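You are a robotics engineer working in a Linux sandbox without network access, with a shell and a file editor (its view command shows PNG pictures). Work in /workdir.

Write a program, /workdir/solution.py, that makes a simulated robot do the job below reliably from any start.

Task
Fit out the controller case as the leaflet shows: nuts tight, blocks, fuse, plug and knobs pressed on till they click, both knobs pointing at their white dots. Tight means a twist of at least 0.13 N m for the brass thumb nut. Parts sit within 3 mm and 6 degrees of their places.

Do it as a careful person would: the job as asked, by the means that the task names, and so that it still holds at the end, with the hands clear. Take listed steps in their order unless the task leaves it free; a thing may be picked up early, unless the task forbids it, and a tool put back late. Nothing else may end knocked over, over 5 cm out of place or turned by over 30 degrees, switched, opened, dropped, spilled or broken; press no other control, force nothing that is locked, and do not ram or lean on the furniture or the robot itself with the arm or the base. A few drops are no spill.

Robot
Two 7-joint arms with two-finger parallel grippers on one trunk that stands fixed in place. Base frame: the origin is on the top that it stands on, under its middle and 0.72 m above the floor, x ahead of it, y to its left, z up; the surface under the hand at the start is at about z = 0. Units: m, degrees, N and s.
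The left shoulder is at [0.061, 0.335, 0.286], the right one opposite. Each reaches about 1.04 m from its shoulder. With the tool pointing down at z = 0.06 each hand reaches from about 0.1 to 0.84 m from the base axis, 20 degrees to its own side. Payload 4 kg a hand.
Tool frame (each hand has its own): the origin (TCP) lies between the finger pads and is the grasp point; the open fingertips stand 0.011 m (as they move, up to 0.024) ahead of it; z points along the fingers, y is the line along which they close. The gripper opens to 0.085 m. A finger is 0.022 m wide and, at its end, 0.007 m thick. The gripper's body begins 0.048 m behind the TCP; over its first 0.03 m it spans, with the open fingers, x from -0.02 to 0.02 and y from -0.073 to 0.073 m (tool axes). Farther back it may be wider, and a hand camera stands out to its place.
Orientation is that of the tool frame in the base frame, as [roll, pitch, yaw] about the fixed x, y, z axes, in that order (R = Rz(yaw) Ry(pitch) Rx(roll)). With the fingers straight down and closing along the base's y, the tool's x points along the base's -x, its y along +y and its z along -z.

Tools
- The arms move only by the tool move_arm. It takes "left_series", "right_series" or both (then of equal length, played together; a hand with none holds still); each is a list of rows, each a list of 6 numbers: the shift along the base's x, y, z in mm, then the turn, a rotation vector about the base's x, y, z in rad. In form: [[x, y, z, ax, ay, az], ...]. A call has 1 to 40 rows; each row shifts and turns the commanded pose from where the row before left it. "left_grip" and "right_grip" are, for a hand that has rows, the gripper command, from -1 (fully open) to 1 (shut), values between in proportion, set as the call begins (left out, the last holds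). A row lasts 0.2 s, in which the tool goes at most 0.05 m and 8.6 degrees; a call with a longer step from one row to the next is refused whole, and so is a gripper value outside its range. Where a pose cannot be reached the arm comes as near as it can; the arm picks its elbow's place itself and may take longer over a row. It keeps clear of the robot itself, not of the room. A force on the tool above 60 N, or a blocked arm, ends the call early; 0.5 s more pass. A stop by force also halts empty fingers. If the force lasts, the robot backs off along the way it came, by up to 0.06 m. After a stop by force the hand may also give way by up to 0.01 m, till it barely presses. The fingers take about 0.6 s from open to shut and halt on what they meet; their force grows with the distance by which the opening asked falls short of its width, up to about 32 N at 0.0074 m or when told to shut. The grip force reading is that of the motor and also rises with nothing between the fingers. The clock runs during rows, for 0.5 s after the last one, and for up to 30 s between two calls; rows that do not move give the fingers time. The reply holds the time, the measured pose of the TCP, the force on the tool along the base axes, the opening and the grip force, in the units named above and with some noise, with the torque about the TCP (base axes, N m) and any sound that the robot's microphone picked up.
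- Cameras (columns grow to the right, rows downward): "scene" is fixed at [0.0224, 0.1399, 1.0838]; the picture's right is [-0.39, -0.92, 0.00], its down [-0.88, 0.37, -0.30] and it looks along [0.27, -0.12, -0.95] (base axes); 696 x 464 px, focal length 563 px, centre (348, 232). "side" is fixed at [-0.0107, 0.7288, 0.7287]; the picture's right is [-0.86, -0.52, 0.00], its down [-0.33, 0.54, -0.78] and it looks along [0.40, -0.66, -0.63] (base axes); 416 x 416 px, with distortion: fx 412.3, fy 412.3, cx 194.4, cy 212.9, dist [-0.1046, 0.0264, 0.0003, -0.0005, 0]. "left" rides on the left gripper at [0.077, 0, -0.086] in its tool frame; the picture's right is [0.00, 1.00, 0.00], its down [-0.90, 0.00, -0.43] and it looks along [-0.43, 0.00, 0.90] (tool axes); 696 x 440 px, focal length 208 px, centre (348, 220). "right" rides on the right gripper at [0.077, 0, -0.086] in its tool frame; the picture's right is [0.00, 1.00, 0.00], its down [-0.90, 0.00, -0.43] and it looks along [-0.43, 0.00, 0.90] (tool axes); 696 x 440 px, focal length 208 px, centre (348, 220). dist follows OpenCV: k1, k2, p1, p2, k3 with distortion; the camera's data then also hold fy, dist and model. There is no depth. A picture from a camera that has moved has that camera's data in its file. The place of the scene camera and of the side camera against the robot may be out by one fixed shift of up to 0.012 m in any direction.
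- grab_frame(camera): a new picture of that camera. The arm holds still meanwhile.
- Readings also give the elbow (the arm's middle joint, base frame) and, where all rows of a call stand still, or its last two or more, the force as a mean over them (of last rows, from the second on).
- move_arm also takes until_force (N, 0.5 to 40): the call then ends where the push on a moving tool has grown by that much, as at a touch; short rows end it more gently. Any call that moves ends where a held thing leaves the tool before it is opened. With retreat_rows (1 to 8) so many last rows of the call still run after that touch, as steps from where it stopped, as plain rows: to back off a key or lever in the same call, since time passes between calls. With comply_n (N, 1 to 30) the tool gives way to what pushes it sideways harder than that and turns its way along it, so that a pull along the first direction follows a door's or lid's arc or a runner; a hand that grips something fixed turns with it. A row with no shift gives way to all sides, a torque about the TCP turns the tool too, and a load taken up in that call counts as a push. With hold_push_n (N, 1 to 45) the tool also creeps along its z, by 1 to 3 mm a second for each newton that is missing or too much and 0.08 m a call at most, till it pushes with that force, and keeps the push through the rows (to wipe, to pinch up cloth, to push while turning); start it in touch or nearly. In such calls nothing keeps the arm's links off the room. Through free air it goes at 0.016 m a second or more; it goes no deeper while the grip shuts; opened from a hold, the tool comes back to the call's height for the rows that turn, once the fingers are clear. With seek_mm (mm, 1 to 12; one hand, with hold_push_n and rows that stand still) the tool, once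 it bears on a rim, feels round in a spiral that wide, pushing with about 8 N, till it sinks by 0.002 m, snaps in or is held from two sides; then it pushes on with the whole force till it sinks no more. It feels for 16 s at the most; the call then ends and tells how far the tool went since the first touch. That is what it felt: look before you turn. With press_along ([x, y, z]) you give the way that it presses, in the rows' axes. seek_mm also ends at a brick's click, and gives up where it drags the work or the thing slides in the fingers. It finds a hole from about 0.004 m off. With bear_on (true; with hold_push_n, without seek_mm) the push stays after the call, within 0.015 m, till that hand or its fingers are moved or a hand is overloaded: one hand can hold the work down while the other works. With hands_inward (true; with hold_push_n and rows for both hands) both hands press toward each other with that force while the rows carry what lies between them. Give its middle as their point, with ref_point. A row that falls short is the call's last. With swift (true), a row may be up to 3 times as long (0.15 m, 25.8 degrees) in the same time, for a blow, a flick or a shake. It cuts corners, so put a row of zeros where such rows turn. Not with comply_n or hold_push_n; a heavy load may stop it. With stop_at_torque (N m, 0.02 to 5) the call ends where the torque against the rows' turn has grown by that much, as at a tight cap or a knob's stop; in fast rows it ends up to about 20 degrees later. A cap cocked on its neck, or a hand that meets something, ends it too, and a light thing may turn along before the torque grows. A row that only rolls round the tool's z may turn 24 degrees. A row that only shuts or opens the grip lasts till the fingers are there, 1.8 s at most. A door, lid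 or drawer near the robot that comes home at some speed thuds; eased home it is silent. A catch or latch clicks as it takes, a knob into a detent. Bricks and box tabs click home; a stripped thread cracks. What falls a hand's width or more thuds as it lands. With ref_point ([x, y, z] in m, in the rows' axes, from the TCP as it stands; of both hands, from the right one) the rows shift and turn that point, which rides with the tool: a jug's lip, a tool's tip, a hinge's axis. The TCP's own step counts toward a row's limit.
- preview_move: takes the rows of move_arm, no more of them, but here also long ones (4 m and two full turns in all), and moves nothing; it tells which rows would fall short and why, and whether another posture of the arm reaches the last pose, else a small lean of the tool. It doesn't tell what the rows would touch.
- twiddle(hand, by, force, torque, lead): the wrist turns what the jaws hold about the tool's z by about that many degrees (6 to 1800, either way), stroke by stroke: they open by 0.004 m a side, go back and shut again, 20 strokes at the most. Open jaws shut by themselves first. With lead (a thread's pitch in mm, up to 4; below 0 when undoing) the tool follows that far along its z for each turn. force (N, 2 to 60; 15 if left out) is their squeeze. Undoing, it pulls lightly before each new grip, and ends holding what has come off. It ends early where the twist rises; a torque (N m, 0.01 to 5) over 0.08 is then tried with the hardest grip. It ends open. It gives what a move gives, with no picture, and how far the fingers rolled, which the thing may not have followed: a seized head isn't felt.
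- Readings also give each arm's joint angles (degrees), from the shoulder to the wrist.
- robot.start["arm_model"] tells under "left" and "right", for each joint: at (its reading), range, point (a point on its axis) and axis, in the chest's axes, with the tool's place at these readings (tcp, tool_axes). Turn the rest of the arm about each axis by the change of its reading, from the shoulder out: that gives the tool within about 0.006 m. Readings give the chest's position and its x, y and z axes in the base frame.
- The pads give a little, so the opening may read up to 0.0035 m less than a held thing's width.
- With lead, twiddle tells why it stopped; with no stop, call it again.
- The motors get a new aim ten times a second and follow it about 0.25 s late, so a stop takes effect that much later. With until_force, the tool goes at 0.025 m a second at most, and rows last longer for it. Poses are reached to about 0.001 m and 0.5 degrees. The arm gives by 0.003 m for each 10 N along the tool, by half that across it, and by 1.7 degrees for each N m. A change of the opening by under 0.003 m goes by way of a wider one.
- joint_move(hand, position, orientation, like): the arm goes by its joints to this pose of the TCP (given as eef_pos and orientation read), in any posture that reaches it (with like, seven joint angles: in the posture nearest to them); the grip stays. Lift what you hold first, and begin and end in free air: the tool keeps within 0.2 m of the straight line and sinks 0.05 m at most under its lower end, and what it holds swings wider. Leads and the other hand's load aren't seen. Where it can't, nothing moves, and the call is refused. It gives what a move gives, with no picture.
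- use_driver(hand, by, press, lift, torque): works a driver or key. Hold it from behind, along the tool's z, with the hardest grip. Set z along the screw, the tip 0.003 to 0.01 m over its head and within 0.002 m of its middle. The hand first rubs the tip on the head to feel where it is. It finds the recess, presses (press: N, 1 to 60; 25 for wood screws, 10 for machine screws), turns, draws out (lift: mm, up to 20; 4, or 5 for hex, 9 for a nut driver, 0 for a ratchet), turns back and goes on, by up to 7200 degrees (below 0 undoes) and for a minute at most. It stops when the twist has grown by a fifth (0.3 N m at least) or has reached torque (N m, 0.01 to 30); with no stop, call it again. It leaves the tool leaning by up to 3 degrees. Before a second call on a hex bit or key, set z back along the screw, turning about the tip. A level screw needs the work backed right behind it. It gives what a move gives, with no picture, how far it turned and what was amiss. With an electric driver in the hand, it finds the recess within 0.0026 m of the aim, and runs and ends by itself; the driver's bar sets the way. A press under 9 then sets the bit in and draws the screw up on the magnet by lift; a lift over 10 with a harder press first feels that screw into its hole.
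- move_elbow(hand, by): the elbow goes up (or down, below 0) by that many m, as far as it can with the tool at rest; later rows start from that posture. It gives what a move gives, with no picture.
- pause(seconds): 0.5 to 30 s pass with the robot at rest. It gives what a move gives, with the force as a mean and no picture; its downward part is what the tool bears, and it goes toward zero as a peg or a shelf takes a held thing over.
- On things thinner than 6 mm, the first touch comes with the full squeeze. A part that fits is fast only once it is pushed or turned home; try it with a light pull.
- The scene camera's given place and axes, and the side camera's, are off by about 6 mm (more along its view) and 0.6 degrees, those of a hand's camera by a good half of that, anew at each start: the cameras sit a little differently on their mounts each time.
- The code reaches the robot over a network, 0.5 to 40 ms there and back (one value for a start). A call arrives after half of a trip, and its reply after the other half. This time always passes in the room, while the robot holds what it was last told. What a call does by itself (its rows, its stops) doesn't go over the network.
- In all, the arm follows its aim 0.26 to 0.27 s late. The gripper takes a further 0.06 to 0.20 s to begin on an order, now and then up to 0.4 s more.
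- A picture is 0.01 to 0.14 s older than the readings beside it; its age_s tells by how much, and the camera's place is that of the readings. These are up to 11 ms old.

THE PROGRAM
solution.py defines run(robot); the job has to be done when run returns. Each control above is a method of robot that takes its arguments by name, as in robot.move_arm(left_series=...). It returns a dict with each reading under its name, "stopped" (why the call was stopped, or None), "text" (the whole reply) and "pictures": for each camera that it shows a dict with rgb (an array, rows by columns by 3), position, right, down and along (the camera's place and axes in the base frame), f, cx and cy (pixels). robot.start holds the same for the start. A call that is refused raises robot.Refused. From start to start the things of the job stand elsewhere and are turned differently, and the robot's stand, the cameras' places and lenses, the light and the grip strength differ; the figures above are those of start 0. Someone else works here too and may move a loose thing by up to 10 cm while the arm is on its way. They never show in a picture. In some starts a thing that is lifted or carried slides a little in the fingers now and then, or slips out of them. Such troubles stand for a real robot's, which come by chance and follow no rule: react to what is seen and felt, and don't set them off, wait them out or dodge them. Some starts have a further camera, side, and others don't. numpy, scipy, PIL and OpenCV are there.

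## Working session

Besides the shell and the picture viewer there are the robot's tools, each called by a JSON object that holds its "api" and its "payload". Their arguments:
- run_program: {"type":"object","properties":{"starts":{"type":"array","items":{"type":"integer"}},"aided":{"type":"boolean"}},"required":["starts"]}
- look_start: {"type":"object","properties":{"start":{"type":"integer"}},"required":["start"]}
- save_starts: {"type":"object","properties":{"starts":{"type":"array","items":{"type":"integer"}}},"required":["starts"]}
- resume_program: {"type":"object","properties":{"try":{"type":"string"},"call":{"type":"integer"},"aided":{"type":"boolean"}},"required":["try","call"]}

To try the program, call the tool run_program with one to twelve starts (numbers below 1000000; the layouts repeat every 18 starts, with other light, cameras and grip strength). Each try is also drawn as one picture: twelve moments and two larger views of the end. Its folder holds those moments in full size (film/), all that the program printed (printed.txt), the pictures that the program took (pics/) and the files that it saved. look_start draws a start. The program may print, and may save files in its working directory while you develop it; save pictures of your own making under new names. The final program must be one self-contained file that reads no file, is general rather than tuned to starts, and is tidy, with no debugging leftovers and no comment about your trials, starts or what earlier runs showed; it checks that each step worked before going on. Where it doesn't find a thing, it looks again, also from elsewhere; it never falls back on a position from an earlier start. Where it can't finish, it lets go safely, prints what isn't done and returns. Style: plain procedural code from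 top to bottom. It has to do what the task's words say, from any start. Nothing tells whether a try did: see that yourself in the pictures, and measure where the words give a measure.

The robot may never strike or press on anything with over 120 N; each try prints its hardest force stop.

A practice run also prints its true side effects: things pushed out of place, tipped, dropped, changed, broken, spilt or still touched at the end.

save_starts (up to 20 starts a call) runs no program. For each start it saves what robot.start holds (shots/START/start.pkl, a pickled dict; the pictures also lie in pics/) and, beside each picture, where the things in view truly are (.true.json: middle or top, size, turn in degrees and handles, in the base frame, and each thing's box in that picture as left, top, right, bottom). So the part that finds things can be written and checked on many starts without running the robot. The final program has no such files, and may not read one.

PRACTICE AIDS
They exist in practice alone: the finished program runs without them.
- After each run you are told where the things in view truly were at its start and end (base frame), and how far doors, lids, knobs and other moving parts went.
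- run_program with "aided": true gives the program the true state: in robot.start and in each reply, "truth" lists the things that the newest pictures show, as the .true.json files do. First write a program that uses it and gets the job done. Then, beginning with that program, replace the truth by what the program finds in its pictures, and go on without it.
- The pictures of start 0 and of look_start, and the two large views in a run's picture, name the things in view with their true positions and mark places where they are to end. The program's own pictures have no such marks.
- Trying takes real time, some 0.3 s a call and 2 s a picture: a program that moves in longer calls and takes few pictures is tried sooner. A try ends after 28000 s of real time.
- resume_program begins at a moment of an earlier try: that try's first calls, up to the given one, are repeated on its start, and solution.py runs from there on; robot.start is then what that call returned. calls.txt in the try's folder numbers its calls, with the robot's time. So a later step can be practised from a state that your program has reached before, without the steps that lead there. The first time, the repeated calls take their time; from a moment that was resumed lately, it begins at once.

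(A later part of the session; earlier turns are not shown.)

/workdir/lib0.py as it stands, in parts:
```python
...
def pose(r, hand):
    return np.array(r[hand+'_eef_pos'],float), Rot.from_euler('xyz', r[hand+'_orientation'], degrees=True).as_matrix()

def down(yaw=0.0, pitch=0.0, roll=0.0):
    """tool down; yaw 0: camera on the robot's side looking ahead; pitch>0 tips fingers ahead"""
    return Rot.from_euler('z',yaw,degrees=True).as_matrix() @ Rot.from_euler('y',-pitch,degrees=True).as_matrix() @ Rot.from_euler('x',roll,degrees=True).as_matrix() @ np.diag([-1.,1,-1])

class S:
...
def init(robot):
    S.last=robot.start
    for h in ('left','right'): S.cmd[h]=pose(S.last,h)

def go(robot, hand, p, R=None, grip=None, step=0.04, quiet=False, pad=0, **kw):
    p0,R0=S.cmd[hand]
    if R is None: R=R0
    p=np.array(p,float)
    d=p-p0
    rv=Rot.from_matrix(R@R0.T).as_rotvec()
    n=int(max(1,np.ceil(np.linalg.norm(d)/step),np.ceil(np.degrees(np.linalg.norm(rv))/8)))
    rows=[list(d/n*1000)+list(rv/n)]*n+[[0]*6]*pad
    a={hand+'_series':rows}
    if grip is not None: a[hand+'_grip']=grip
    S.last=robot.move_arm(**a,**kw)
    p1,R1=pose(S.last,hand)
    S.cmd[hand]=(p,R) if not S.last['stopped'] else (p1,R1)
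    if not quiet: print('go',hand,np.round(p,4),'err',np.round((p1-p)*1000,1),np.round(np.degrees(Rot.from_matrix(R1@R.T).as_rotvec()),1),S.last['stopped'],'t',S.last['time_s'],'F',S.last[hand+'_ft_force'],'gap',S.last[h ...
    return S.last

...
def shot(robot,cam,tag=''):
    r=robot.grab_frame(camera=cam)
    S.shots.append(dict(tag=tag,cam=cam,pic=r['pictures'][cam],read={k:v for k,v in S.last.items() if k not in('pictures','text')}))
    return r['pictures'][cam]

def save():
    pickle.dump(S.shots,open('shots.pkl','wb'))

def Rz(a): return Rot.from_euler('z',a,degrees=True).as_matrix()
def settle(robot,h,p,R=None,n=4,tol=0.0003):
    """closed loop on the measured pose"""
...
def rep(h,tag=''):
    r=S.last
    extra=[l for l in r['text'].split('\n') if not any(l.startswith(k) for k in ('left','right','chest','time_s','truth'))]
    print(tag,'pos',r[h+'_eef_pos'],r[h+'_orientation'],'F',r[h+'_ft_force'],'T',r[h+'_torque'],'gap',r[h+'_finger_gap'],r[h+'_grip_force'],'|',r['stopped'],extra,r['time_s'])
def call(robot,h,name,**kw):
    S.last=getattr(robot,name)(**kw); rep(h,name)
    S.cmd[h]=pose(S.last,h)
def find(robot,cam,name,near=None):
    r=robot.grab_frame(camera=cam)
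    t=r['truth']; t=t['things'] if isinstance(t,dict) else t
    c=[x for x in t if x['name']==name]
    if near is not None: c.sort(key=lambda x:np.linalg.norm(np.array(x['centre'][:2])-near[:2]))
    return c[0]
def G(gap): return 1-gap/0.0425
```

```bash
cd /workdir
cat >> lib0.py <<'EOF'

def Ry(a): return Rot.from_euler('y',a,degrees=True).as_matrix()
def ik(h,p,R,swivel=0):
    s=1 if h=='left' else -1; a,b,c=0.4208,0.3143,0.3095
    w=np.array(p)-c*R[:,2]-[0.06,0.33*s,0.286]; d=np.linalg.norm(w)
    k=(d*d-a*a-b*b)/(2*a*b)
    if abs(k)>1: return None
    q4=np.degrees(np.arccos(k)); u=w/d; up=np.array([0,0,1.])-u[2]*u; up/=np.linalg.norm(up)
    up=Rot.from_rotvec(u*np.radians(swivel)).apply(up)
    al=(a*a+d*d-b*b)/(2*d); e=u*al+up*np.sqrt(a*a-al*al)
    az=np.degrees(np.arctan2(w[1],w[0])); az_e=np.degrees(np.arctan2(e[1],e[0])); q2=np.degrees(np.arccos(e[2]/a))
    if np.dot(e[:2],w[:2])<0: az_e=(az_e+360)%360-180; q2=-q2
    M=Rz(az_e)@Ry(q2); f=M.T@(w-e); q3=np.degrees(np.arctan2(f[1],f[0]))
    W=(M@Rz(q3)@Ry(q4)).T@R@np.diag([-1.,-1,1])
    q5=np.degrees(np.arctan2(W[1,2],W[0,2])); q5=(q5+90)%180-90
    W=Rz(-q5)@W; q6=np.degrees(np.arctan2(W[0,2],W[2,2])); q7=np.degrees(np.arctan2(W[1,0],W[1,1]))
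    return np.array([-s*az_e,q2,s*q3,q4,s*q5,q6,s*q7])
def jm(robot,h,p,R,swivel=0):
    q=ik(h,p,R,swivel); t0=S.last['time_s']
    S.last=robot.joint_move(hand=h,position=[float(x) for x in p],orientation=list(Rot.from_matrix(R).as_euler('xyz',degrees=True)),like=[float(x) for x in q])
    S.cmd[h]=(np.array(p,float),R); p1,R1=pose(S.last,h)
    print('jm',h,np.round(p,3),'err',np.round((p1-p)*1000,1),np.round(np.degrees(Rot.from_matrix(R1@R.T).as_rotvec()),1),'dq',np.round(S.last[h+'_joint angles']-q,0),'q7',round(q[6]),'dt',round(S.last['time_s']-t0,1),S.last['stopped'])
EOF
sed -i "s/r\['stopped'\],extra,r\['time_s'\])/(r['stopped'] or '')[:150],[e for e in extra if not e.startswith('stopped')],r['time_s'])/; s/,S.last\['stopped'\],'t',/,(S.last['stopped'] or '')[:20],'t',/" lib0.py
cat > solution.py <<'EOF'
import sys; sys.path.insert(0,'/workdir')
from lib0 import *
C=np.array([0.3945,0.0109,0]); BC=C+[0.010,0,0.035]
def run(robot):
    init(robot); h='left'
    jm(robot,h,[0.379,0.336,0.12],down(-90)); go(robot,h,S.cmd[h][0],grip=G(0.035))
    for i in range(2):
        t=find(robot,h,'brass thumb nut',np.array([0.379,0.336])); p=np.array(t['centre']); p[2]=0.06
        go(robot,h,p)
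    settle(robot,h,p)
    go(robot,h,S.cmd[h][0]+[0,0,-0.045],step=0.005,until_force=4); rep(h,'table')
    go(robot,h,S.cmd[h][0]+[0,0,0.005]); rep(h)
    go(robot,h,S.cmd[h][0],grip=1); rep(h)
    zg=pose(S.last,h)[0][2]; shot(robot,h,'nut0')
    go(robot,h,S.cmd[h][0]+[0,0,0.11],step=0.02); shot(robot,h,'nut1')
    q=BC+[-0.04,0,0]; q[2]=zg+0.11
    jm(robot,h,q,down(-90)); q[2]=zg+0.05; go(robot,h,q); settle(robot,h,q,down(-90)); shot(robot,h,'nut2')
    go(robot,h,S.cmd[h][0]+[0,0,-0.02],step=0.002,until_force=3); rep(h,'stud'); print('nut underside',pose(S.last,h)[0][2]-zg)
    shot(robot,h,'nut3')
    call(robot,h,'twiddle',hand=h,by=720,lead=0.8,torque=0.18)
    shot(robot,h,'nut4')
    save()
EOF
grep -n "" runs/006_start0/calls.txt | sed -n 20,34p
```

```text
20:20 21.9 s grab_frame
21:21 24.0 s move_arm
22:22 25.0 s move_arm
23:23 26.0 s move_arm
24:24 26.9 s move_arm
25:25 27.9 s move_arm
26:26 29.1 s move_arm
27:27 30.2 s move_arm
28:28 31.6 s move_arm
29:29 31.6 s grab_frame
30:30 31.7 s grab_frame
31:31 34.2 s move_arm
32:32 37.6 s move_arm
33:33 37.6 s grab_frame
34:34 38.7 s move_arm
```

{"api": "resume_program", "payload": {"try": "006_start0", "call": 31, "aided": true}}

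```text
start 0: the program ran to its end; ended at 84 s after 26 calls; force stops 0; side effects: none; picture: runs/007_start0/film.png
truly, at the start (base frame, m): circuit board middle [0.431, -0.301, 0.018], turned -85.0 degrees; brass thumb nut middle [0.282, 0.323, 0.008], turned -88.0 degrees; brass thumb nut middle [0.379, 0.336, 0.008], turned 110.0 degrees; brass thumb nut middle [0.326, 0.183, 0.008], turned 108.0 degrees; four-way terminal block middle [0.216, 0.226, 0.011], turned -41.0 degrees; three-way terminal block middle [0.381, 0.137, 0.011], turned -152.0 degrees; four-way terminal block middle [0.265, 0.173, 0.011], turned -29.0 degrees; pointer knob middle [0.431, 0.143, 0.01], turned -65.0 degrees; pointer knob middle [0.433, 0.318, 0.01], turned -153.0 degrees; cube fuse middle [0.064, -0.058, 0.011], turned 6.0 degrees; switch plug middle [0.393, 0.213, 0.009], turned 40.0 degrees; folded orange t-shirt middle [0.399, 0.548, 0.029], turned -89.0 degrees; folded orange t-shirt middle [0.406, 0.551, 0.009], turned -91.0 degrees; orange switch lead middle [0.335, 0.132, 0.03]; controller leaflet middle [0.679, 0.01, 0.133], turned -90.0 degrees
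truly, at the end (base frame, m): circuit board middle [0.405, 0.01, 0.049], turned -90.0 degrees; brass thumb nut middle [0.282, 0.323, 0.008], turned -88.0 degrees; brass thumb nut middle [0.385, -0.011, 0.041], turned -71.0 degrees; brass thumb nut middle [0.326, 0.183, 0.008], turned 108.0 degrees; four-way terminal block middle [0.216, 0.226, 0.011], turned -41.0 degrees; three-way terminal block middle [0.381, 0.137, 0.011], turned -152.0 degrees; four-way terminal block middle [0.265, 0.173, 0.011], turned -29.0 degrees; pointer knob middle [0.431, 0.143, 0.01], turned -65.0 degrees; pointer knob middle [0.433, 0.318, 0.01], turned -153.0 degrees; cube fuse middle [0.064, -0.058, 0.011], turned 6.0 degrees; switch plug middle [0.393, 0.213, 0.009], turned 40.0 degrees; orange switch lead middle [0.335, 0.132, 0.03]; controller leaflet middle [0.679, 0.01, 0.133], turned -90.0 degrees
jm left [0.379 0.336 0.12 ] err [ 0.4 -0.1  0.1] [0.3 0.1 0. ] dq [ 2. -0.  3. -0. -1.  0.  1.] q7 -89 dt 4.3 None
go left [0.379 0.336 0.12 ] err [ 0.2 -0.1 -0.1] [0.3 0.1 0.1]  t 39.6 F [-0.5, -0.4, -1.1] gap 0.0345 q7 -87.6
go left [0.379 0.336 0.06 ] err [-1.4  0.2 -1.1] [0.1 0.1 0. ]  t 40.7 F [-0.2, -0.2, -0.7] gap 0.0345 q7 -86.1
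go left [0.379 0.336 0.06 ] err [-1.  -0.1 -0.8] [ 0.1 -0.1 -0. ]  t 41.5 F [0.2, 0.0, -0.1] gap 0.0345 q7 -86.1
   settled 3 [ 0.  -0.2  0.3]
go left [0.3798 0.3354 0.016 ] err [0.9 0.4 7. ] [-0.   0.   0.1] stopped in row 9 (le t 46.3 F [0.1, 0.7, 1.0] gap 0.0345 q7 -85.2
table pos [0.3807, 0.3358, 0.023] [-180.0, 0.0, 90.1] F [0.1, 0.7, 1.0] T [-0.01, 0.02, 0.03] gap 0.0345 0.0 | stopped in row 9 (left hand): the force on the tool changed by as much as was asked; the commanded pose now lies on the row's line, as far along as th [] 46.3
go left [0.3807 0.3358 0.028 ] err [-1.8 -1.3  0.1] [ 0.1  0.  -0.1]  t 47.0 F [0.3, -0.2, 0.6] gap 0.0345 q7 -85.3
 pos [0.3789, 0.3345, 0.0281] [-180.0, -0.1, 90.0] F [0.3, -0.2, 0.6] T [0.01, -0.04, -0.03] gap 0.0345 0.0 |  [] 47.0
go left [0.3807 0.3358 0.028 ] err [-1.7 -1.2  0.4] [ 0.1 -0.1 -0.1]  t 48.2 F [0.3, -1.1, 0.5] gap 0.0177 q7 -85.3
 pos [0.379, 0.3346, 0.0284] [179.9, -0.1, 90.0] F [0.3, -1.1, 0.5] T [0.0, 0.02, -0.02] gap 0.0177 32.1 |  [] 48.2
go left [0.3807 0.3358 0.138 ] err [-0.8 -1.   0.7] [ 0.1 -0.1 -0. ]  t 50.0 F [-0.1, -0.4, -0.4] gap 0.0177 q7 -86.7
jm left [0.365 0.011 0.138] err [-0.3  0.2 -0.5] [ 0.1 -0.1 -0. ] dq [ 0.  0.  0.  0. -0.  0.  0.] q7 -136 dt 3.3 None
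go left [0.3645 0.0109 0.0784] err [ 0.7  0.4 -0.9] [ 0.1  0.  -0. ]  t 54.3 F [0.1, -1.0, -0.3] gap 0.0177 q7 -135.7
   settled 3 [ 0.3 -0.2  0.3]
go left [0.3645 0.0114 0.0589] err [ 0.2 -1.5 11.4] [ 0.   0.1 -0.1] stopped in row 7 (le t 59.4 F [-0.8, -1.9, -1.7] gap 0.0177 q7 -136.5
stud pos [0.3647, 0.0099, 0.0703] [-180.0, 0.0, 89.9] F [-0.8, -1.9, -1.7] T [-0.06, 0.02, -0.02] gap 0.0177 31.7 | stopped in row 7 (left hand): the force on the tool changed by as much as was asked; the commanded pose now lies on the row's line, as far along as th [] 59.4
nut underside 0.0419
twiddle pos [0.3694, 0.012, 0.0706] [180.0, -0.1, -39.9] F [1.5, 0.4, 0.1] T [-0.01, -0.01, 0.02] gap 0.0001 25.8 | the grip shut on nothing ['fingers rolled: 310.0', 'strokes: 2'] 83.8
```

```bash
cd /workdir; cat runs/007_start0/calls.txt | tail -9; cat > solution.py <<'EOF'
import sys; sys.path.insert(0,'/workdir')
from lib0 import *
def run(robot):
    init(robot); h='left'
    rep(h)
    call(robot,h,'move_arm',left_series=[[0]*6]*3,hold_push_n=5,seek_mm=3)
    print(S.last['text'][-400:])
    shot(robot,h,'a')
    for i in range(8):
        call(robot,h,'move_arm',left_series=[[0,0,0,0,0,-np.radians(12)]]*3,hold_push_n=4,stop_at_torque=0.12)
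    shot(robot,h,'a')
    call(robot,h,'move_arm',left_series=[[0,0,1,0,0,0]]*3,until_force=4)
    save()
EOF
```

```text
49 55.0 s move_arm
50 55.8 s move_arm
51 56.6 s move_arm
52 57.3 s move_arm
53 57.4 s grab_frame
54 59.4 s move_arm
55 59.4 s grab_frame
56 83.8 s twiddle
57 83.8 s grab_frame
```

{"api": "resume_program", "payload": {"try": "007_start0", "call": 54}}

```text
start 0: the program ran to its end; ended at 83 s after 12 calls; force stops 0; side effects: kit nut1 is still touched; picture: runs/008_start0/film.png
truly, at the start (base frame, m): circuit board middle [0.431, -0.301, 0.018], turned -85.0 degrees; brass thumb nut middle [0.282, 0.323, 0.008], turned -88.0 degrees; brass thumb nut middle [0.379, 0.336, 0.008], turned 110.0 degrees; brass thumb nut middle [0.326, 0.183, 0.008], turned 108.0 degrees; four-way terminal block middle [0.216, 0.226, 0.011], turned -41.0 degrees; three-way terminal block middle [0.381, 0.137, 0.011], turned -152.0 degrees; four-way terminal block middle [0.265, 0.173, 0.011], turned -29.0 degrees; pointer knob middle [0.431, 0.143, 0.01], turned -65.0 degrees; pointer knob middle [0.433, 0.318, 0.01], turned -153.0 degrees; cube fuse middle [0.064, -0.058, 0.011], turned 6.0 degrees; switch plug middle [0.393, 0.213, 0.009], turned 40.0 degrees; folded orange t-shirt middle [0.399, 0.548, 0.029], turned -89.0 degrees; folded orange t-shirt middle [0.406, 0.551, 0.009], turned -91.0 degrees; orange switch lead middle [0.335, 0.132, 0.03]; controller leaflet middle [0.679, 0.01, 0.133], turned -90.0 degrees
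truly, at the end (base frame, m): circuit board middle [0.405, 0.01, 0.049], turned -90.0 degrees; brass thumb nut middle [0.282, 0.323, 0.008], turned -88.0 degrees; brass thumb nut middle [0.365, 0.01, 0.045], turned 179.0 degrees; brass thumb nut middle [0.326, 0.183, 0.008], turned 108.0 degrees; four-way terminal block middle [0.216, 0.226, 0.011], turned -41.0 degrees; three-way terminal block middle [0.381, 0.137, 0.011], turned -152.0 degrees; four-way terminal block middle [0.265, 0.173, 0.011], turned -29.0 degrees; pointer knob middle [0.431, 0.143, 0.01], turned -65.0 degrees; pointer knob middle [0.433, 0.318, 0.01], turned -153.0 degrees; cube fuse middle [0.064, -0.058, 0.011], turned 6.0 degrees; switch plug middle [0.393, 0.213, 0.009], turned 40.0 degrees; orange switch lead middle [0.335, 0.132, 0.03]; controller leaflet middle [0.679, 0.01, 0.133], turned -90.0 degrees
 pos [0.3647, 0.0105, 0.0719] [180.0, 0.0, 90.0] F [0.1, -1.7, 0.2] T [-0.05, 0.03, -0.01] gap 0.0176 31.8 | stopped in row 7 (left hand): the force on the tool changed by as much as was asked; the commanded pose now lies on the row's line, as far along as th [] 59.4
move_arm pos [0.3648, 0.0091, 0.0663] [179.8, 0.1, 90.5] F [0.4, 0.1, 0.7] T [0.05, -0.03, -0.03] gap 0.0176 31.2 | stopped in row 3 (left hand): it sank and bears again, or is held from two sides; the commanded pose is now the measured one ['the left tool went since the first touch: [0.0, 0.0, -0.0003]'] 69.3
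84.8]
right_elbow: [0.0666, -0.3326, 0.7072]
left joints allow a turn about the tool's z of: [360.0, -100.0]
the left tool went since the first touch: [0.0, 0.0, -0.0003]
chest position: [-0.0001, 0.0001, 0.286]
chest axes: [[1.0, 0.0, 0.0], [0.0, 1.0, 0.0], [0.0, 0.0, 1.0]]
stopped in row 3 (left hand): it sank and bears again, or is held from two sides; the commanded pose is now the measured one
move_arm pos [0.3644, 0.0092, 0.0662] [179.8, 0.0, 54.6] F [0.5, 0.4, 1.7] T [-0.01, 0.02, 0.01] gap 0.0176 31.6 |  [] 70.8
move_arm pos [0.3642, 0.0099, 0.0661] [179.9, 0.0, 18.6] F [-1.7, 0.4, 3.2] T [-0.07, 0.02, 0.03] gap 0.0176 31.6 |  [] 72.3
move_arm pos [0.3643, 0.0102, 0.066] [-179.8, 0.3, -17.3] F [-2.1, 2.4, 4.0] T [0.12, -0.03, 0.01] gap 0.0176 31.5 |  [] 73.8
move_arm pos [0.3647, 0.0107, 0.0661] [179.8, 0.3, -53.4] F [-2.2, 3.2, 3.5] T [0.14, -0.08, 0.01] gap 0.0176 32.1 |  [] 75.3
move_arm pos [0.3651, 0.0108, 0.066] [179.7, 0.3, -89.4] F [0.4, 2.4, 3.7] T [-0.01, -0.02, 0.01] gap 0.0176 31.8 |  [] 76.9
move_arm pos [0.3655, 0.0105, 0.0657] [179.8, 0.4, -125.4] F [-0.7, 2.1, 5.7] T [0.02, 0.02, 0.03] gap 0.0176 31.9 |  [] 78.4
move_arm pos [0.3657, 0.0102, 0.0656] [179.6, 0.2, -161.4] F [0.8, 2.2, 2.7] T [-0.07, -0.07, 0.0] gap 0.0176 32.0 |  [] 79.9
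move_arm pos [0.3655, 0.0097, 0.0655] [179.7, 0.3, 162.4] F [0.6, 1.6, 2.7] T [0.02, 0.01, 0.02] gap 0.0176 31.1 |  [] 81.4
move_arm pos [0.3655, 0.0098, 0.0655] [179.8, 0.4, 162.5] F [0.0, 0.6, 0.7] T [-0.02, 0.0, 0.02] gap 0.0176 31.5 | stopped in row 3 (left hand): the force on the tool changed by as much as was asked; the commanded pose now lies on the row's line, as far along as th [] 83.0
```

```bash
cd /workdir; tail -3 runs/008_start0/calls.txt; cat > solution.py <<'EOF'
import sys; sys.path.insert(0,'/workdir')
from lib0 import *
import time
def run(robot):
    init(robot); h='left'
    call(robot,h,'twiddle',hand=h,by=1500,lead=1.0,torque=0.18)
    print(S.last['text'][-300:])
    shot(robot,h,'a')
    go(robot,h,S.cmd[h][0],grip=1,pad=3); rep(h)
    for i in range(6):
        go(robot,h,S.cmd[h][0],Rz(-1.0)@S.cmd[h][1],pad=4,quiet=True); rep(h)
        if abs(S.last['left_torque'][2])>0.17: break
    print(S.last['text'])
    go(robot,h,S.cmd[h][0],grip=G(0.03)); go(robot,h,S.cmd[h][0]+[0,0,0.08]); shot(robot,h,'b')
    save()
EOF
```

```text
64 81.4 s move_arm
65 81.4 s grab_frame
66 83.0 s move_arm
```

{"api": "resume_program", "payload": {"try": "008_start0", "call": 66}}

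```text
start 0: the program ran to its end; ended at 157 s after 12 calls; force stops 0; side effects: none; picture: runs/009_start0/film.png
truly, at the start (base frame, m): circuit board middle [0.431, -0.301, 0.018], turned -85.0 degrees; brass thumb nut middle [0.282, 0.323, 0.008], turned -88.0 degrees; brass thumb nut middle [0.379, 0.336, 0.008], turned 110.0 degrees; brass thumb nut middle [0.326, 0.183, 0.008], turned 108.0 degrees; four-way terminal block middle [0.216, 0.226, 0.011], turned -41.0 degrees; three-way terminal block middle [0.381, 0.137, 0.011], turned -152.0 degrees; four-way terminal block middle [0.265, 0.173, 0.011], turned -29.0 degrees; pointer knob middle [0.431, 0.143, 0.01], turned -65.0 degrees; pointer knob middle [0.433, 0.318, 0.01], turned -153.0 degrees; cube fuse middle [0.064, -0.058, 0.011], turned 6.0 degrees; switch plug middle [0.393, 0.213, 0.009], turned 40.0 degrees; folded orange t-shirt middle [0.399, 0.548, 0.029], turned -89.0 degrees; folded orange t-shirt middle [0.406, 0.551, 0.009], turned -91.0 degrees; orange switch lead middle [0.335, 0.132, 0.03]; controller leaflet middle [0.679, 0.01, 0.133], turned -90.0 degrees
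truly, at the end (base frame, m): circuit board middle [0.405, 0.01, 0.049], turned -90.0 degrees; brass thumb nut middle [0.282, 0.323, 0.008], turned -88.0 degrees; brass thumb nut middle [0.365, 0.01, 0.043], turned 112.0 degrees; brass thumb nut middle [0.326, 0.183, 0.008], turned 108.0 degrees; four-way terminal block middle [0.216, 0.226, 0.011], turned -41.0 degrees; three-way terminal block middle [0.381, 0.137, 0.011], turned -152.0 degrees; four-way terminal block middle [0.265, 0.173, 0.011], turned -29.0 degrees; pointer knob middle [0.431, 0.143, 0.01], turned -65.0 degrees; pointer knob middle [0.433, 0.318, 0.01], turned -153.0 degrees; cube fuse middle [0.064, -0.058, 0.011], turned 6.0 degrees; switch plug middle [0.393, 0.213, 0.009], turned 40.0 degrees; orange switch lead middle [0.335, 0.132, 0.03]; controller leaflet middle [0.679, 0.01, 0.133], turned -90.0 degrees
twiddle pos [0.3649, 0.0095, 0.0635] [179.9, 0.9, 102.4] F [-0.1, 0.7, 0.4] T [0.03, -0.02, -0.02] gap 0.0273 0.1 |  ['fingers rolled: 780.0', 'strokes: 5'] 142.0
 -0.02, -0.02]
right_finger_gap: 0.0504
right_grip_force: 0.0
right_joint angles: [35.5, 0.1, 30.1, 117.5, 0.0, 62.1, 84.7]
right_elbow: [0.0666, -0.3326, 0.7072]
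chest position: [-0.0001, 0.0001, 0.286]
chest axes: [[1.0, 0.0, 0.0], [0.0, 1.0, 0.0], [0.0, 0.0, 1.0]]
fingers rolled: 780.0
strokes: 5
go left [0.3649 0.0095 0.0635] err [0. 0. 0.] [0. 0. 0.]  t 143.6 F [0.9, -0.8, 1.1] gap 0.0171 q7 161.1
 pos [0.3649, 0.0095, 0.0635] [179.9, 0.9, 102.4] F [0.9, -0.8, 1.1] T [0.03, -0.01, -0.01] gap 0.0171 31.8 |  [] 143.6
 pos [0.3649, 0.0095, 0.0635] [179.9, 0.9, 101.4] F [1.0, 0.5, -0.4] T [0.01, -0.01, 0.0] gap 0.0171 31.8 |  [] 145.2
 pos [0.3649, 0.0095, 0.0635] [179.9, 0.9, 100.4] F [0.3, -0.4, 0.5] T [0.01, -0.02, -0.02] gap 0.0171 31.8 |  [] 146.7
 pos [0.3649, 0.0095, 0.0635] [179.9, 0.9, 99.4] F [0.2, -0.6, -0.7] T [-0.02, -0.02, 0.0] gap 0.0171 31.3 |  [] 148.3
 pos [0.3649, 0.0095, 0.0635] [179.9, 0.8, 98.4] F [-2.8, 0.4, 0.9] T [-0.01, 0.0, -0.03] gap 0.0171 31.5 |  [] 149.8
 pos [0.3649, 0.0095, 0.0635] [179.9, 0.9, 97.5] F [0.3, 0.3, -2.7] T [-0.04, -0.02, 0.01] gap 0.0171 32.0 |  [] 152.2
 pos [0.3649, 0.0094, 0.0635] [179.9, 0.8, 96.5] F [1.9, 1.8, -3.2] T [-0.04, 0.0, -0.01] gap 0.0171 31.7 |  [] 153.8
time_s: 153.8
left_eef_pos: [0.3649, 0.0094, 0.0635]
left_orientation: [179.9, 0.8, 96.5]
left_ft_force: [1.9, 1.8, -3.2]
left_mean force: [0.92, 1.66, -2.67]
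left_torque: [-0.04, 0.0, -0.01]
left_finger_gap: 0.0171
left_grip_force: 31.7
left_joint angles: [9.2, 55.3, -62.7, 105.2, 58.8, 58.4, 166.5]
left_elbow: [0.401, 0.284, 0.5316]
right_eef_pos: [0.3451, -0.3001, 0.2514]
right_orientation: [179.7, 0.0, 90.1]
right_ft_force: [-0.6, 0.3, 0.6]
right_mean force: [-0.06, -0.12, 0.08]
right_torque: [-0.01, 0.05, -0.02]
right_finger_gap: 0.0504
right_grip_force: 0.0
right_joint angles: [35.5, 0.1, 30.1, 117.5, 0.0, 62.1, 84.8]
right_elbow: [0.0666, -0.3326, 0.7072]
left joints allow a turn about the tool's z of: [20.0, -360.0]
chest position: [-0.0001, 0.0001, 0.286]
chest axes: [[1.0, 0.0, -0.0001], [0.0, 1.0, 0.0], [0.0001, 0.0, 1.0]]
go left [0.3649 0.0095 0.0635] err [-0.5 -0.3  0.2] [0.1 0.  0.1]  t 155.5 F [0.3, 0.9, -0.7] gap 0.0302 q7 166.5
go left [0.3649 0.0095 0.1435] err [-2.5 -1.6  1.4] [ 0.  -0.1  0.1]  t 156.7 F [0.4, -0.6, -0.6] gap 0.0302 q7 171.0
```

```bash
cd /workdir
cat > solution.py <<'EOF'
import sys; sys.path.insert(0,'/workdir')
from lib0 import *
C=np.array([0.3945,0.0109,0]); BC=C+[0.010,0,0.035]
def ok(h,p,yaw):
    q=ik(h,p,down(yaw)); return q is not None and abs(q[6])<160
def part(robot,h,name,near,tgt,w,rels,zg=0.031,off=(0,0)):
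    near=np.array(near); tg=BC+[tgt[0],tgt[1],0]
    up=[near[0],near[1],0.13]
    jm(robot,h,up,down(-90 if h=='left' else 0)); t=find(robot,h,name,near); phi=t['yaw']+90
    rel=[r for r in rels if ok(h,up,phi+r) and ok(h,tg+[0,0,0.1],r)][0]
    p=np.array(t['centre']); p[2]=0.075
    go(robot,h,S.cmd[h][0],grip=G(w+0.014),quiet=True)
    jm(robot,h,p,down(phi+rel)); t=find(robot,h,name,near); p=np.array(t['centre']); p[2]=zg
    go(robot,h,p,step=0.01,quiet=True); settle(robot,h,p,down(phi+rel))
    go(robot,h,S.cmd[h][0],grip=1,quiet=True); rep(h,'grip')
    pg=pose(S.last,h)[0]; zg=pg[2]
    go(robot,h,S.cmd[h][0]+[0,0,0.11],step=0.02,quiet=True); shot(robot,h,name)
    q=tg+[off[0],off[1],0]; q[2]=zg+0.11
    jm(robot,h,q,down(rel)); q[2]=zg+0.035+tgt[2]+0.004; go(robot,h,q,step=0.015,quiet=True); settle(robot,h,q,down(rel)); shot(robot,h,name)
    go(robot,h,S.cmd[h][0]+[0,0,-0.02],step=0.002,until_force=4,quiet=True); rep(h,'touch'); print('  underside over board',round(pose(S.last,h)[0][2]-zg-0.035,4))
    call(robot,h,'move_arm',**{h+'_series':[[0]*6]*3},hold_push_n=25,seek_mm=3); print('  underside over board',round(pose(S.last,h)[0][2]-zg-0.035,4))
    shot(robot,h,name)
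    go(robot,h,S.cmd[h][0]+[0,0,0.003],step=0.001,until_force=4,quiet=True); rep(h,'pull')
    go(robot,h,S.cmd[h][0],grip=G(w+0.008),quiet=True); go(robot,h,S.cmd[h][0]+[0,0,0.08],step=0.02,quiet=True); shot(robot,h,name)
def run(robot):
    init(robot); h='left'
    call(robot,h,'twiddle',hand=h,by=1500,lead=1.0,torque=0.18)
    go(robot,h,S.cmd[h][0]+[0,0,0.08],quiet=True)
    part(robot,h,'four-way terminal block',[0.216,0.226],[-0.081,0.052,0.008],0.015,(-90,90))
    part(robot,h,'pointer knob',[0.433,0.318],[0.072,-0.05,0.019],0.015,(0,-90,180,90))
    jm(robot,h,[0.36,0.45,0.3],down(-90))
    part(robot,'right','cube fuse',[0.064,-0.058],[0.072,0,0.0075],0.013,(-90,90))
    save()
EOF
```

```text
(no output)
```

{"api": "resume_program", "payload": {"try": "009_start0", "call": 67, "aided": true}}

```text
start 0: the program crashed; ended at 230 s after 6 calls; force stops 0; side effects: none; picture: runs/010_start0/film.png
truly, at the start (base frame, m): circuit board middle [0.431, -0.301, 0.018], turned -85.0 degrees; brass thumb nut middle [0.282, 0.323, 0.008], turned -88.0 degrees; brass thumb nut middle [0.379, 0.336, 0.008], turned 110.0 degrees; brass thumb nut middle [0.326, 0.183, 0.008], turned 108.0 degrees; four-way terminal block middle [0.216, 0.226, 0.011], turned -41.0 degrees; three-way terminal block middle [0.381, 0.137, 0.011], turned -152.0 degrees; four-way terminal block middle [0.265, 0.173, 0.011], turned -29.0 degrees; pointer knob middle [0.431, 0.143, 0.01], turned -65.0 degrees; pointer knob middle [0.433, 0.318, 0.01], turned -153.0 degrees; cube fuse middle [0.064, -0.058, 0.011], turned 6.0 degrees; switch plug middle [0.393, 0.213, 0.009], turned 40.0 degrees; folded orange t-shirt middle [0.399, 0.548, 0.029], turned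 -89.0 degrees; folded orange t-shirt middle [0.406, 0.551, 0.009], turned -91.0 degrees; orange switch lead middle [0.335, 0.132, 0.03]; controller leaflet middle [0.679, 0.01, 0.133], turned -90.0 degrees
truly, at the end (base frame, m): circuit board middle [0.405, 0.01, 0.049], turned -90.0 degrees; brass thumb nut middle [0.282, 0.323, 0.008], turned -88.0 degrees; brass thumb nut middle [0.365, 0.01, 0.041], turned -63.0 degrees; brass thumb nut middle [0.326, 0.183, 0.008], turned 108.0 degrees; four-way terminal block middle [0.216, 0.226, 0.011], turned -41.0 degrees; three-way terminal block middle [0.381, 0.137, 0.011], turned -152.0 degrees; four-way terminal block middle [0.265, 0.173, 0.011], turned -29.0 degrees; pointer knob middle [0.431, 0.143, 0.01], turned -65.0 degrees; pointer knob middle [0.433, 0.318, 0.01], turned -153.0 degrees; cube fuse middle [0.064, -0.058, 0.011], turned 6.0 degrees; switch plug middle [0.393, 0.213, 0.009], turned 40.0 degrees; orange switch lead middle [0.335, 0.132, 0.03]; folded orange t-shirt middle [0.399, 0.548, 0.029], turned -89.0 degrees; folded orange t-shirt middle [0.406, 0.551, 0.009], turned -91.0 degrees
twiddle pos [0.365, 0.0103, 0.0622] [-179.7, 1.1, 102.1] F [0.7, -0.5, -0.4] T [-0.03, -0.02, 0.0] gap 0.0261 0.1 |  ['fingers rolled: 900.0', 'strokes: 6'] 212.5
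jm left [0.216 0.226 0.13 ] err [-0.1  0.3  0.1] [ 0.   0.  -0.1] dq [-5.  0. -5. -0.  0.  0. -0.] q7 -124 dt 15.4 None
Traceback (most recent call last):
  File "solution.py", line 29, in run
    part(robot,h,'four-way terminal block',[0.216,0.226],[-0.081,0.052,0.008],0.015,(-90,90))
    ~~~~^^^^^^^^^^^^^^^^^^^^^^^^^^^^^^^^^^^^^^^^^^^^^^^^^^^^^^^^^^^^^^^^^^^^^^^^^^^^^^^^^^^^^
  File "solution.py", line 13, in part
    jm(robot,h,p,down(phi+rel)); t=find(robot,h,name,near); p=np.array(t['centre']); p[2]=zg
    ~~^^^^^^^^^^^^^^^^^^^^^^^^^
  File "/workdir/lib0.py", line 90, in jm
    S.last=robot.joint_move(hand=h,position=[float(x) for x in p],orientation=list(Rot.from_matrix(R).as_euler('xyz',degrees=True)),like=[float(x) for x in q])
           ~~~~~~~~~~~~~~~~^^^^^^^^^^^^^^^^^^^^^^^^^^^^^^^^^^^^^^^^^^^^^^^^^^^^^^^^^^^^^^^^^^^^^^^^^^^^^^^^^^^^^^^^^^^^^^^^^^^^^^^^^^^^^^^^^^^^^^^^^^^^^^^^^^^^
Refused: it found no way there; nothing moved
```

```bash
cd /workdir; tail -7 runs/010_start0/calls.txt; python3 - <<'EOF'
import re
s=open('solution.py').read()
s=s.replace("[0.216,0.226]","[0.265,0.173]")
s=s.replace("    go(robot,h,S.cmd[h][0]+[0,0,0.08],quiet=True)\n    part","    print([ (k,v) for k,v in S.last.items() if k not in ('text','truth','pictures') and not k.startswith(('left_','right_','chest'))])\n    go(robot,h,S.cmd[h][0]+[0,0,0.08],quiet=True)\n    part")
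s=s.replace("BC=C+[0.010,0,0.035]","BC=C+[0.010,0,0.034]").replace("0.035","0.034")
open('solution.py','w').write(s)
EOF
python3 -c "
import json,glob,numpy as np
for s in range(18):
    T={}
    for f in sorted(glob.glob(f'shots/{s}/pics/*.true.json')):
        for t in json.load(open(f))['things']: T[t['name']]=t
    c=np.array(T['orange switch lead']['corners'][0]); C=c[:2]-[-0.1175,0.057]
    L=T.get('controller leaflet')
    print(s,c,C.round(3),None if not L else ((np.array(L['centre'][:2])-C).round(3),L['yaw']),T['orange switch lead']['top_z'], (np.array(T['folded orange t-shirt']['centre'][:2])-C).round(2) if 'folded orange t-shirt' in T else '')
"
```

```text
66 83.0 s move_arm
67 142.0 s twiddle
68 212.5 s twiddle
69 213.5 s move_arm
70 228.9 s joint_move
71 229.0 s grab_frame
72 230.3 s move_arm
0 [0.277 0.068 0.057] [0.394 0.011] (array([ 0.285, -0.001]), -90.0) 0.084 [0.01 0.54]
1 [ 0.572 -0.463  0.057] [ 0.69 -0.52] None 0.079 [-0.37  0.49]
2 [0.282 0.077 0.077] [0.399 0.02 ] (array([ 0.28, -0.01]), -90.0) 0.082 [0.01 0.53]
3 [0.277 0.068 0.057] [0.394 0.011] (array([ 0.262, -0.062]), -86.0) 0.082 [0.01 0.54]
4 [0.277 0.068 0.057] [0.394 0.011] (array([ 0.285, -0.001]), -90.0) 0.081 [0.01 0.54]
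5 [0.277 0.068 0.057] [0.394 0.011] (array([0.274, 0.017]), -92.0) 0.08 [0.01 0.54]
6 [0.277 0.068 0.057] [0.394 0.011] (array([ 0.262, -0.092]), -93.0) 0.081 [0.01 0.54]
7 [0.277 0.068 0.057] [0.394 0.011] (array([ 0.283, -0.019]), -88.0) 0.08 [0.01 0.54]
8 [0.013 0.118 0.011] [0.13  0.061] (array([ 0.444, -0.067]), -92.0) 0.079 [0.18 0.49]
9 [ 0.292 -0.193  0.074] [ 0.41 -0.25] (array([ 0.255, -0.086]), -93.0) 0.082 [-0.01  0.5 ]
10 [0.227 0.068 0.057] [0.344 0.011] (array([ 0.247, -0.036]), -92.0) 0.082 [0.   0.54]
11 [0.177 0.068 0.057] [0.294 0.011] (array([0.268, 0.028]), -88.0) 0.081 [0.01 0.54]
12 [0.287 0.086 0.082] [0.404 0.029] (array([0.251, 0.035]), -91.0) 0.082 [0.   0.52]
13 [0.277 0.068 0.057] [0.394 0.011] (array([ 0.285, -0.001]), -90.0) 0.079 [0.01 0.54]
14 [0.291 0.129 0.034] [0.408 0.072] (array([ 0.252, -0.013]), -88.0) 0.083 [-0.    0.48]
15 [ 0.227 -0.182  0.057] [ 0.344 -0.239] (array([0.274, 0.008]), -91.0) 0.081 
16 [0.277 0.068 0.057] [0.394 0.011] (array([0.288, 0.057]), -90.0) 0.08 [0.01 0.54]
17 [ 0.234 -0.163  0.082] [ 0.352 -0.22 ] (array([ 0.258, -0.023]), -90.0) 0.082 
```

{"api": "resume_program", "payload": {"try": "010_start0", "call": 68, "aided": true}}

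```text
start 0: the program ran to its end; ended at 386 s after 77 calls; force stops 0; side effects: none; picture: runs/011_start0/film.png
truly, at the start (base frame, m): circuit board middle [0.431, -0.301, 0.018], turned -85.0 degrees; brass thumb nut middle [0.282, 0.323, 0.008], turned -88.0 degrees; brass thumb nut middle [0.379, 0.336, 0.008], turned 110.0 degrees; brass thumb nut middle [0.326, 0.183, 0.008], turned 108.0 degrees; four-way terminal block middle [0.216, 0.226, 0.011], turned -41.0 degrees; three-way terminal block middle [0.381, 0.137, 0.011], turned -152.0 degrees; four-way terminal block middle [0.265, 0.173, 0.011], turned -29.0 degrees; pointer knob middle [0.431, 0.143, 0.01], turned -65.0 degrees; pointer knob middle [0.433, 0.318, 0.01], turned -153.0 degrees; cube fuse middle [0.064, -0.058, 0.011], turned 6.0 degrees; switch plug middle [0.393, 0.213, 0.009], turned 40.0 degrees; folded orange t-shirt middle [0.399, 0.548, 0.029], turned -89.0 degrees; folded orange t-shirt middle [0.406, 0.551, 0.009], turned -91.0 degrees; orange switch lead middle [0.335, 0.132, 0.03]; controller leaflet middle [0.679, 0.01, 0.133], turned -90.0 degrees
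truly, at the end (base frame, m): circuit board middle [0.405, 0.01, 0.049], turned -90.0 degrees; brass thumb nut middle [0.282, 0.323, 0.008], turned -88.0 degrees; brass thumb nut middle [0.365, 0.01, 0.041], turned 90.0 degrees; brass thumb nut middle [0.326, 0.183, 0.008], turned 108.0 degrees; four-way terminal block middle [0.216, 0.226, 0.011], turned -41.0 degrees; three-way terminal block middle [0.381, 0.137, 0.011], turned -152.0 degrees; four-way terminal block middle [0.324, 0.062, 0.044], turned -90.0 degrees; pointer knob middle [0.431, 0.143, 0.01], turned -65.0 degrees; pointer knob middle [0.477, -0.04, 0.051], turned -89.0 degrees; cube fuse middle [0.478, 0.009, 0.044], turned -90.0 degrees; switch plug middle [0.393, 0.213, 0.009], turned 40.0 degrees; controller leaflet middle [0.679, 0.01, 0.133], turned -90.0 degrees; orange switch lead middle [0.335, 0.132, 0.03]; folded orange t-shirt middle [0.399, 0.548, 0.029], turned -89.0 degrees; folded orange t-shirt middle [0.406, 0.551, 0.009], turned -91.0 degrees
truly, parts that move: second ball valve lever turns from 90 (shut) to 0 (open) degrees: -0 at the start, -0 to -0 on the way, -0 at the end
-0.1, 0.8] T [0.04, -0.01, 0.01] gap 0.0151 32.0 | stopped in row 5 (left hand): the force on the tool changed by as much as was asked; the commanded pose now lies on the row's line, as far along as th [] 336.3
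  underside over board 0.0192
move_arm pos [0.4783, -0.0404, 0.0708] [-179.8, 0.1, 180.0] F [-0.2, 0.2, -0.3] T [0.01, -0.05, -0.02] gap 0.0151 31.5 | stopped in row 3 (left hand): it sank and bears again, or is held from two sides; the commanded pose is now the measured one ['the left tool went since the first touch: [0.0014, -0.0024, -0.0132]', 'heard: snap'] 340.1
  underside over board 0.0059
pull pos [0.4783, -0.0404, 0.0708] [-179.9, 0.1, 180.0] F [-0.1, 0.7, -0.9] T [-0.01, -0.04, 0.0] gap 0.0151 32.1 | stopped in row 4 (left hand): the force on the tool changed by as much as was asked; the commanded pose now lies on the row's line, as far along as th [] 341.4
jm left [0.36 0.45 0.3 ] err [-0.4  0.6  0.3] [ 0.  -0.   0.2] dq [ 6. -0.  7.  0. -0.  0.  1.] q7 -68 dt 11.0 None
jm right [ 0.064 -0.058  0.13 ] err [-0.5  0.   0.1] [-0.1 -0.2  0.1] dq [-5.  0. -5. -0.  2.  0. -3.] q7 91 dt 3.0 None
jm right [ 0.064 -0.058  0.075] err [ 0.   0.2 -0.1] [-0.   0.2 -0.2] dq [-2.  0. -2. -0.  2.  0. -1.] q7 97 dt 1.4 None
   settled 3 [-0.3  0.   0.6]
grip pos [0.0637, -0.058, 0.0315] [-179.8, -0.1, -173.9] F [0.9, -0.4, 0.1] T [-0.01, 0.01, 0.01] gap 0.0134 32.0 |  [] 366.1
jm right [0.477 0.011 0.142] err [ 0.1 -0.2 -0.1] [-0.2  0.1 -0.2] dq [-1.  0. -1. -0.  1.  0. -1.] q7 51 dt 3.1 None
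   settled 3 [-0.3 -1.1 -0.4]
touch pos [0.4775, 0.0096, 0.0715] [-179.9, 0.4, 89.9] F [1.2, -2.4, 0.1] T [-0.05, -0.06, 0.02] gap 0.0129 32.0 | stopped in row 5 (right hand): the force on the tool changed by as much as was asked; the commanded pose now lies on the row's line, as far along as t [] 377.1
  underside over board 0.006
move_arm pos [0.4778, 0.0093, 0.0649] [-179.8, -0.7, 90.1] F [0.1, -0.2, 0.7] T [-0.02, -0.03, -0.01] gap 0.0129 31.5 | stopped in row 3 (right hand): it sank and bears again, or is held from two sides; the commanded pose is now the measured one ['the right tool went since the first touch: [0.0001, -0.0006, -0.0059]', 'heard: snap'] 381.6
  underside over board -0.0006
pull pos [0.4778, 0.0093, 0.065] [-179.8, -0.7, 90.1] F [-0.1, -1.6, -0.7] T [-0.04, -0.02, 0.0] gap 0.0129 31.9 | stopped in row 4 (right hand): the force on the tool changed by as much as was asked; the commanded pose now lies on the row's line, as far along as t [] 383.1
```

```bash
cd /workdir; cut -c1-330 runs/011_start0/printed.txt | sed 's/stopped in row . (left hand): //; s/the commanded pose now lies on the row.s line, as far along as th//; s/the force on the tool changed by as much as was asked/FORCE/' | head -24; python3 -c "
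import pickle,cv2,numpy as np
S=pickle.load(open('runs/011_start0/shots.pkl','rb'))
t=[cv2.resize(s['pic']['rgb'][170:370,238:458,::-1],None,fx=2,fy=2,interpolation=cv2.INTER_CUBIC) for s in S]
cv2.imwrite('tmp/a.png',np.vstack([np.hstack(t[i*4:i*4+4]) for i in range(3)]))
"
```

```text
twiddle pos [0.365, 0.0104, 0.0612] [-179.8, -0.3, -105.6] F [0.7, -0.5, -0.4] T [-0.03, -0.02, 0.0] gap 0.0264 0.1 | the twist at the wrist rose to the torque asked for ['fingers rolled: 192.0', 'strokes: 4'] 247.1
[('stopped', 'the twist at the wrist rose to the torque asked for'), ('time_s', 247.1), ('fingers rolled', 192.0), ('strokes', 4)]
jm left [0.265 0.173 0.13 ] err [0.  0.  0.2] [ 0.   0.2 -0.1] dq [ 1. -0.  2. -0. -1.  0.  2.] q7 -127 dt 9.2 None
jm left [0.265 0.173 0.075] err [ 0.2 -0.2  0. ] [ 0.2 -0.1  0.2] dq [-1. -0. -1. -0.  1.  0. -1.] q7 -8 dt 6.7 None
   settled 3 [ 0.5 -0.1  0.7]
grip pos [0.2652, 0.1731, 0.0315] [-179.8, -0.2, -28.7] F [0.3, 0.7, -0.2] T [0.01, -0.01, -0.03] gap 0.0152 32.2 |  [] 271.2
jm left [0.324 0.063 0.142] err [ 0.  -0.3 -0.1] [ 0.1 -0.1 -0.1] dq [-1.  0. -1. -0.  1.  0. -1.] q7 45 dt 3.5 None
   settled 0 [ 0.  -0.1  0.2]
touch pos [0.3243, 0.0623, 0.0678] [-179.8, -0.4, -90.0] F [2.8, -0.6, -3.0] T [-0.18, -0.04, -0.03] gap 0.0151 31.7 | FORCE;  ['heard: snap'] 280.2
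  underside over board 0.0023
move_arm pos [0.3244, 0.0604, 0.0668] [-179.9, 4.6, -89.9] F [-3.7, -11.1, 2.9] T [-0.01, 0.09, 0.12] gap 0.0151 32.0 |  ['the left tool went since the first touch: [0.0001, -0.0016, -0.0011]'] 297.4
  underside over board 0.0013
pull pos [0.3244, 0.0604, 0.0668] [180.0, 4.7, -89.9] F [1.0, -1.2, -0.1] T [0.01, -0.03, 0.01] gap 0.0151 31.7 | FORCE;  [] 298.4
jm left [0.433 0.318 0.13 ] err [-0.2  0.   0.4] [-0.2  0.1  0.2] dq [-0. -0.  0. -0. -0.  0.  0.] q7 -92 dt 7.3 None
jm left [0.433 0.318 0.075] err [0.5 0.  0. ] [-0.   0.1 -0.1] dq [ 1. -0.  2. -0. -2.  0.  2.] q7 -119 dt 2.0 None
   settled 3 [ 0.1 -0.3 -0.1]
grip pos [0.433, 0.3177, 0.0309] [179.7, 0.4, 116.9] F [0.2, 0.3, -0.9] T [0.02, 0.0, -0.03] gap 0.0151 31.5 |  [] 317.2
jm left [ 0.477 -0.039  0.141] err [ 0.5 -0.1 -0.1] [ 0.1 -0.  -0.1] dq [-2.  0. -3. -0.  2.  0. -1.] q7 138 dt 13.6 None
   settled 1 [-0.  -0.2 -0.7]
touch pos [0.4767, -0.0379, 0.0841] [179.9, 0.0, 179.9] F [-0.3, -0.1, 0.8] T [0.04, -0.01, 0.01] gap 0.0151 32.0 | FORCE;  [] 336.3
  underside over board 0.0192
move_arm pos [0.4783, -0.0404, 0.0708] [-179.8, 0.1, 180.0] F [-0.2, 0.2, -0.3] T [0.01, -0.05, -0.02] gap 0.0151 31.5 | it sank and bears again, or is held from two sides; the commanded pose is now the measured one ['the left tool went since the first touch: [0.0014, -0.0024, -0.0132]', 'heard: sna
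  underside over board 0.0059
pull pos [0.4783, -0.0404, 0.0708] [-179.9, 0.1, 180.0] F [-0.1, 0.7, -0.9] T [-0.01, -0.04, 0.0] gap 0.0151 32.1 | FORCE;  [] 341.4
```

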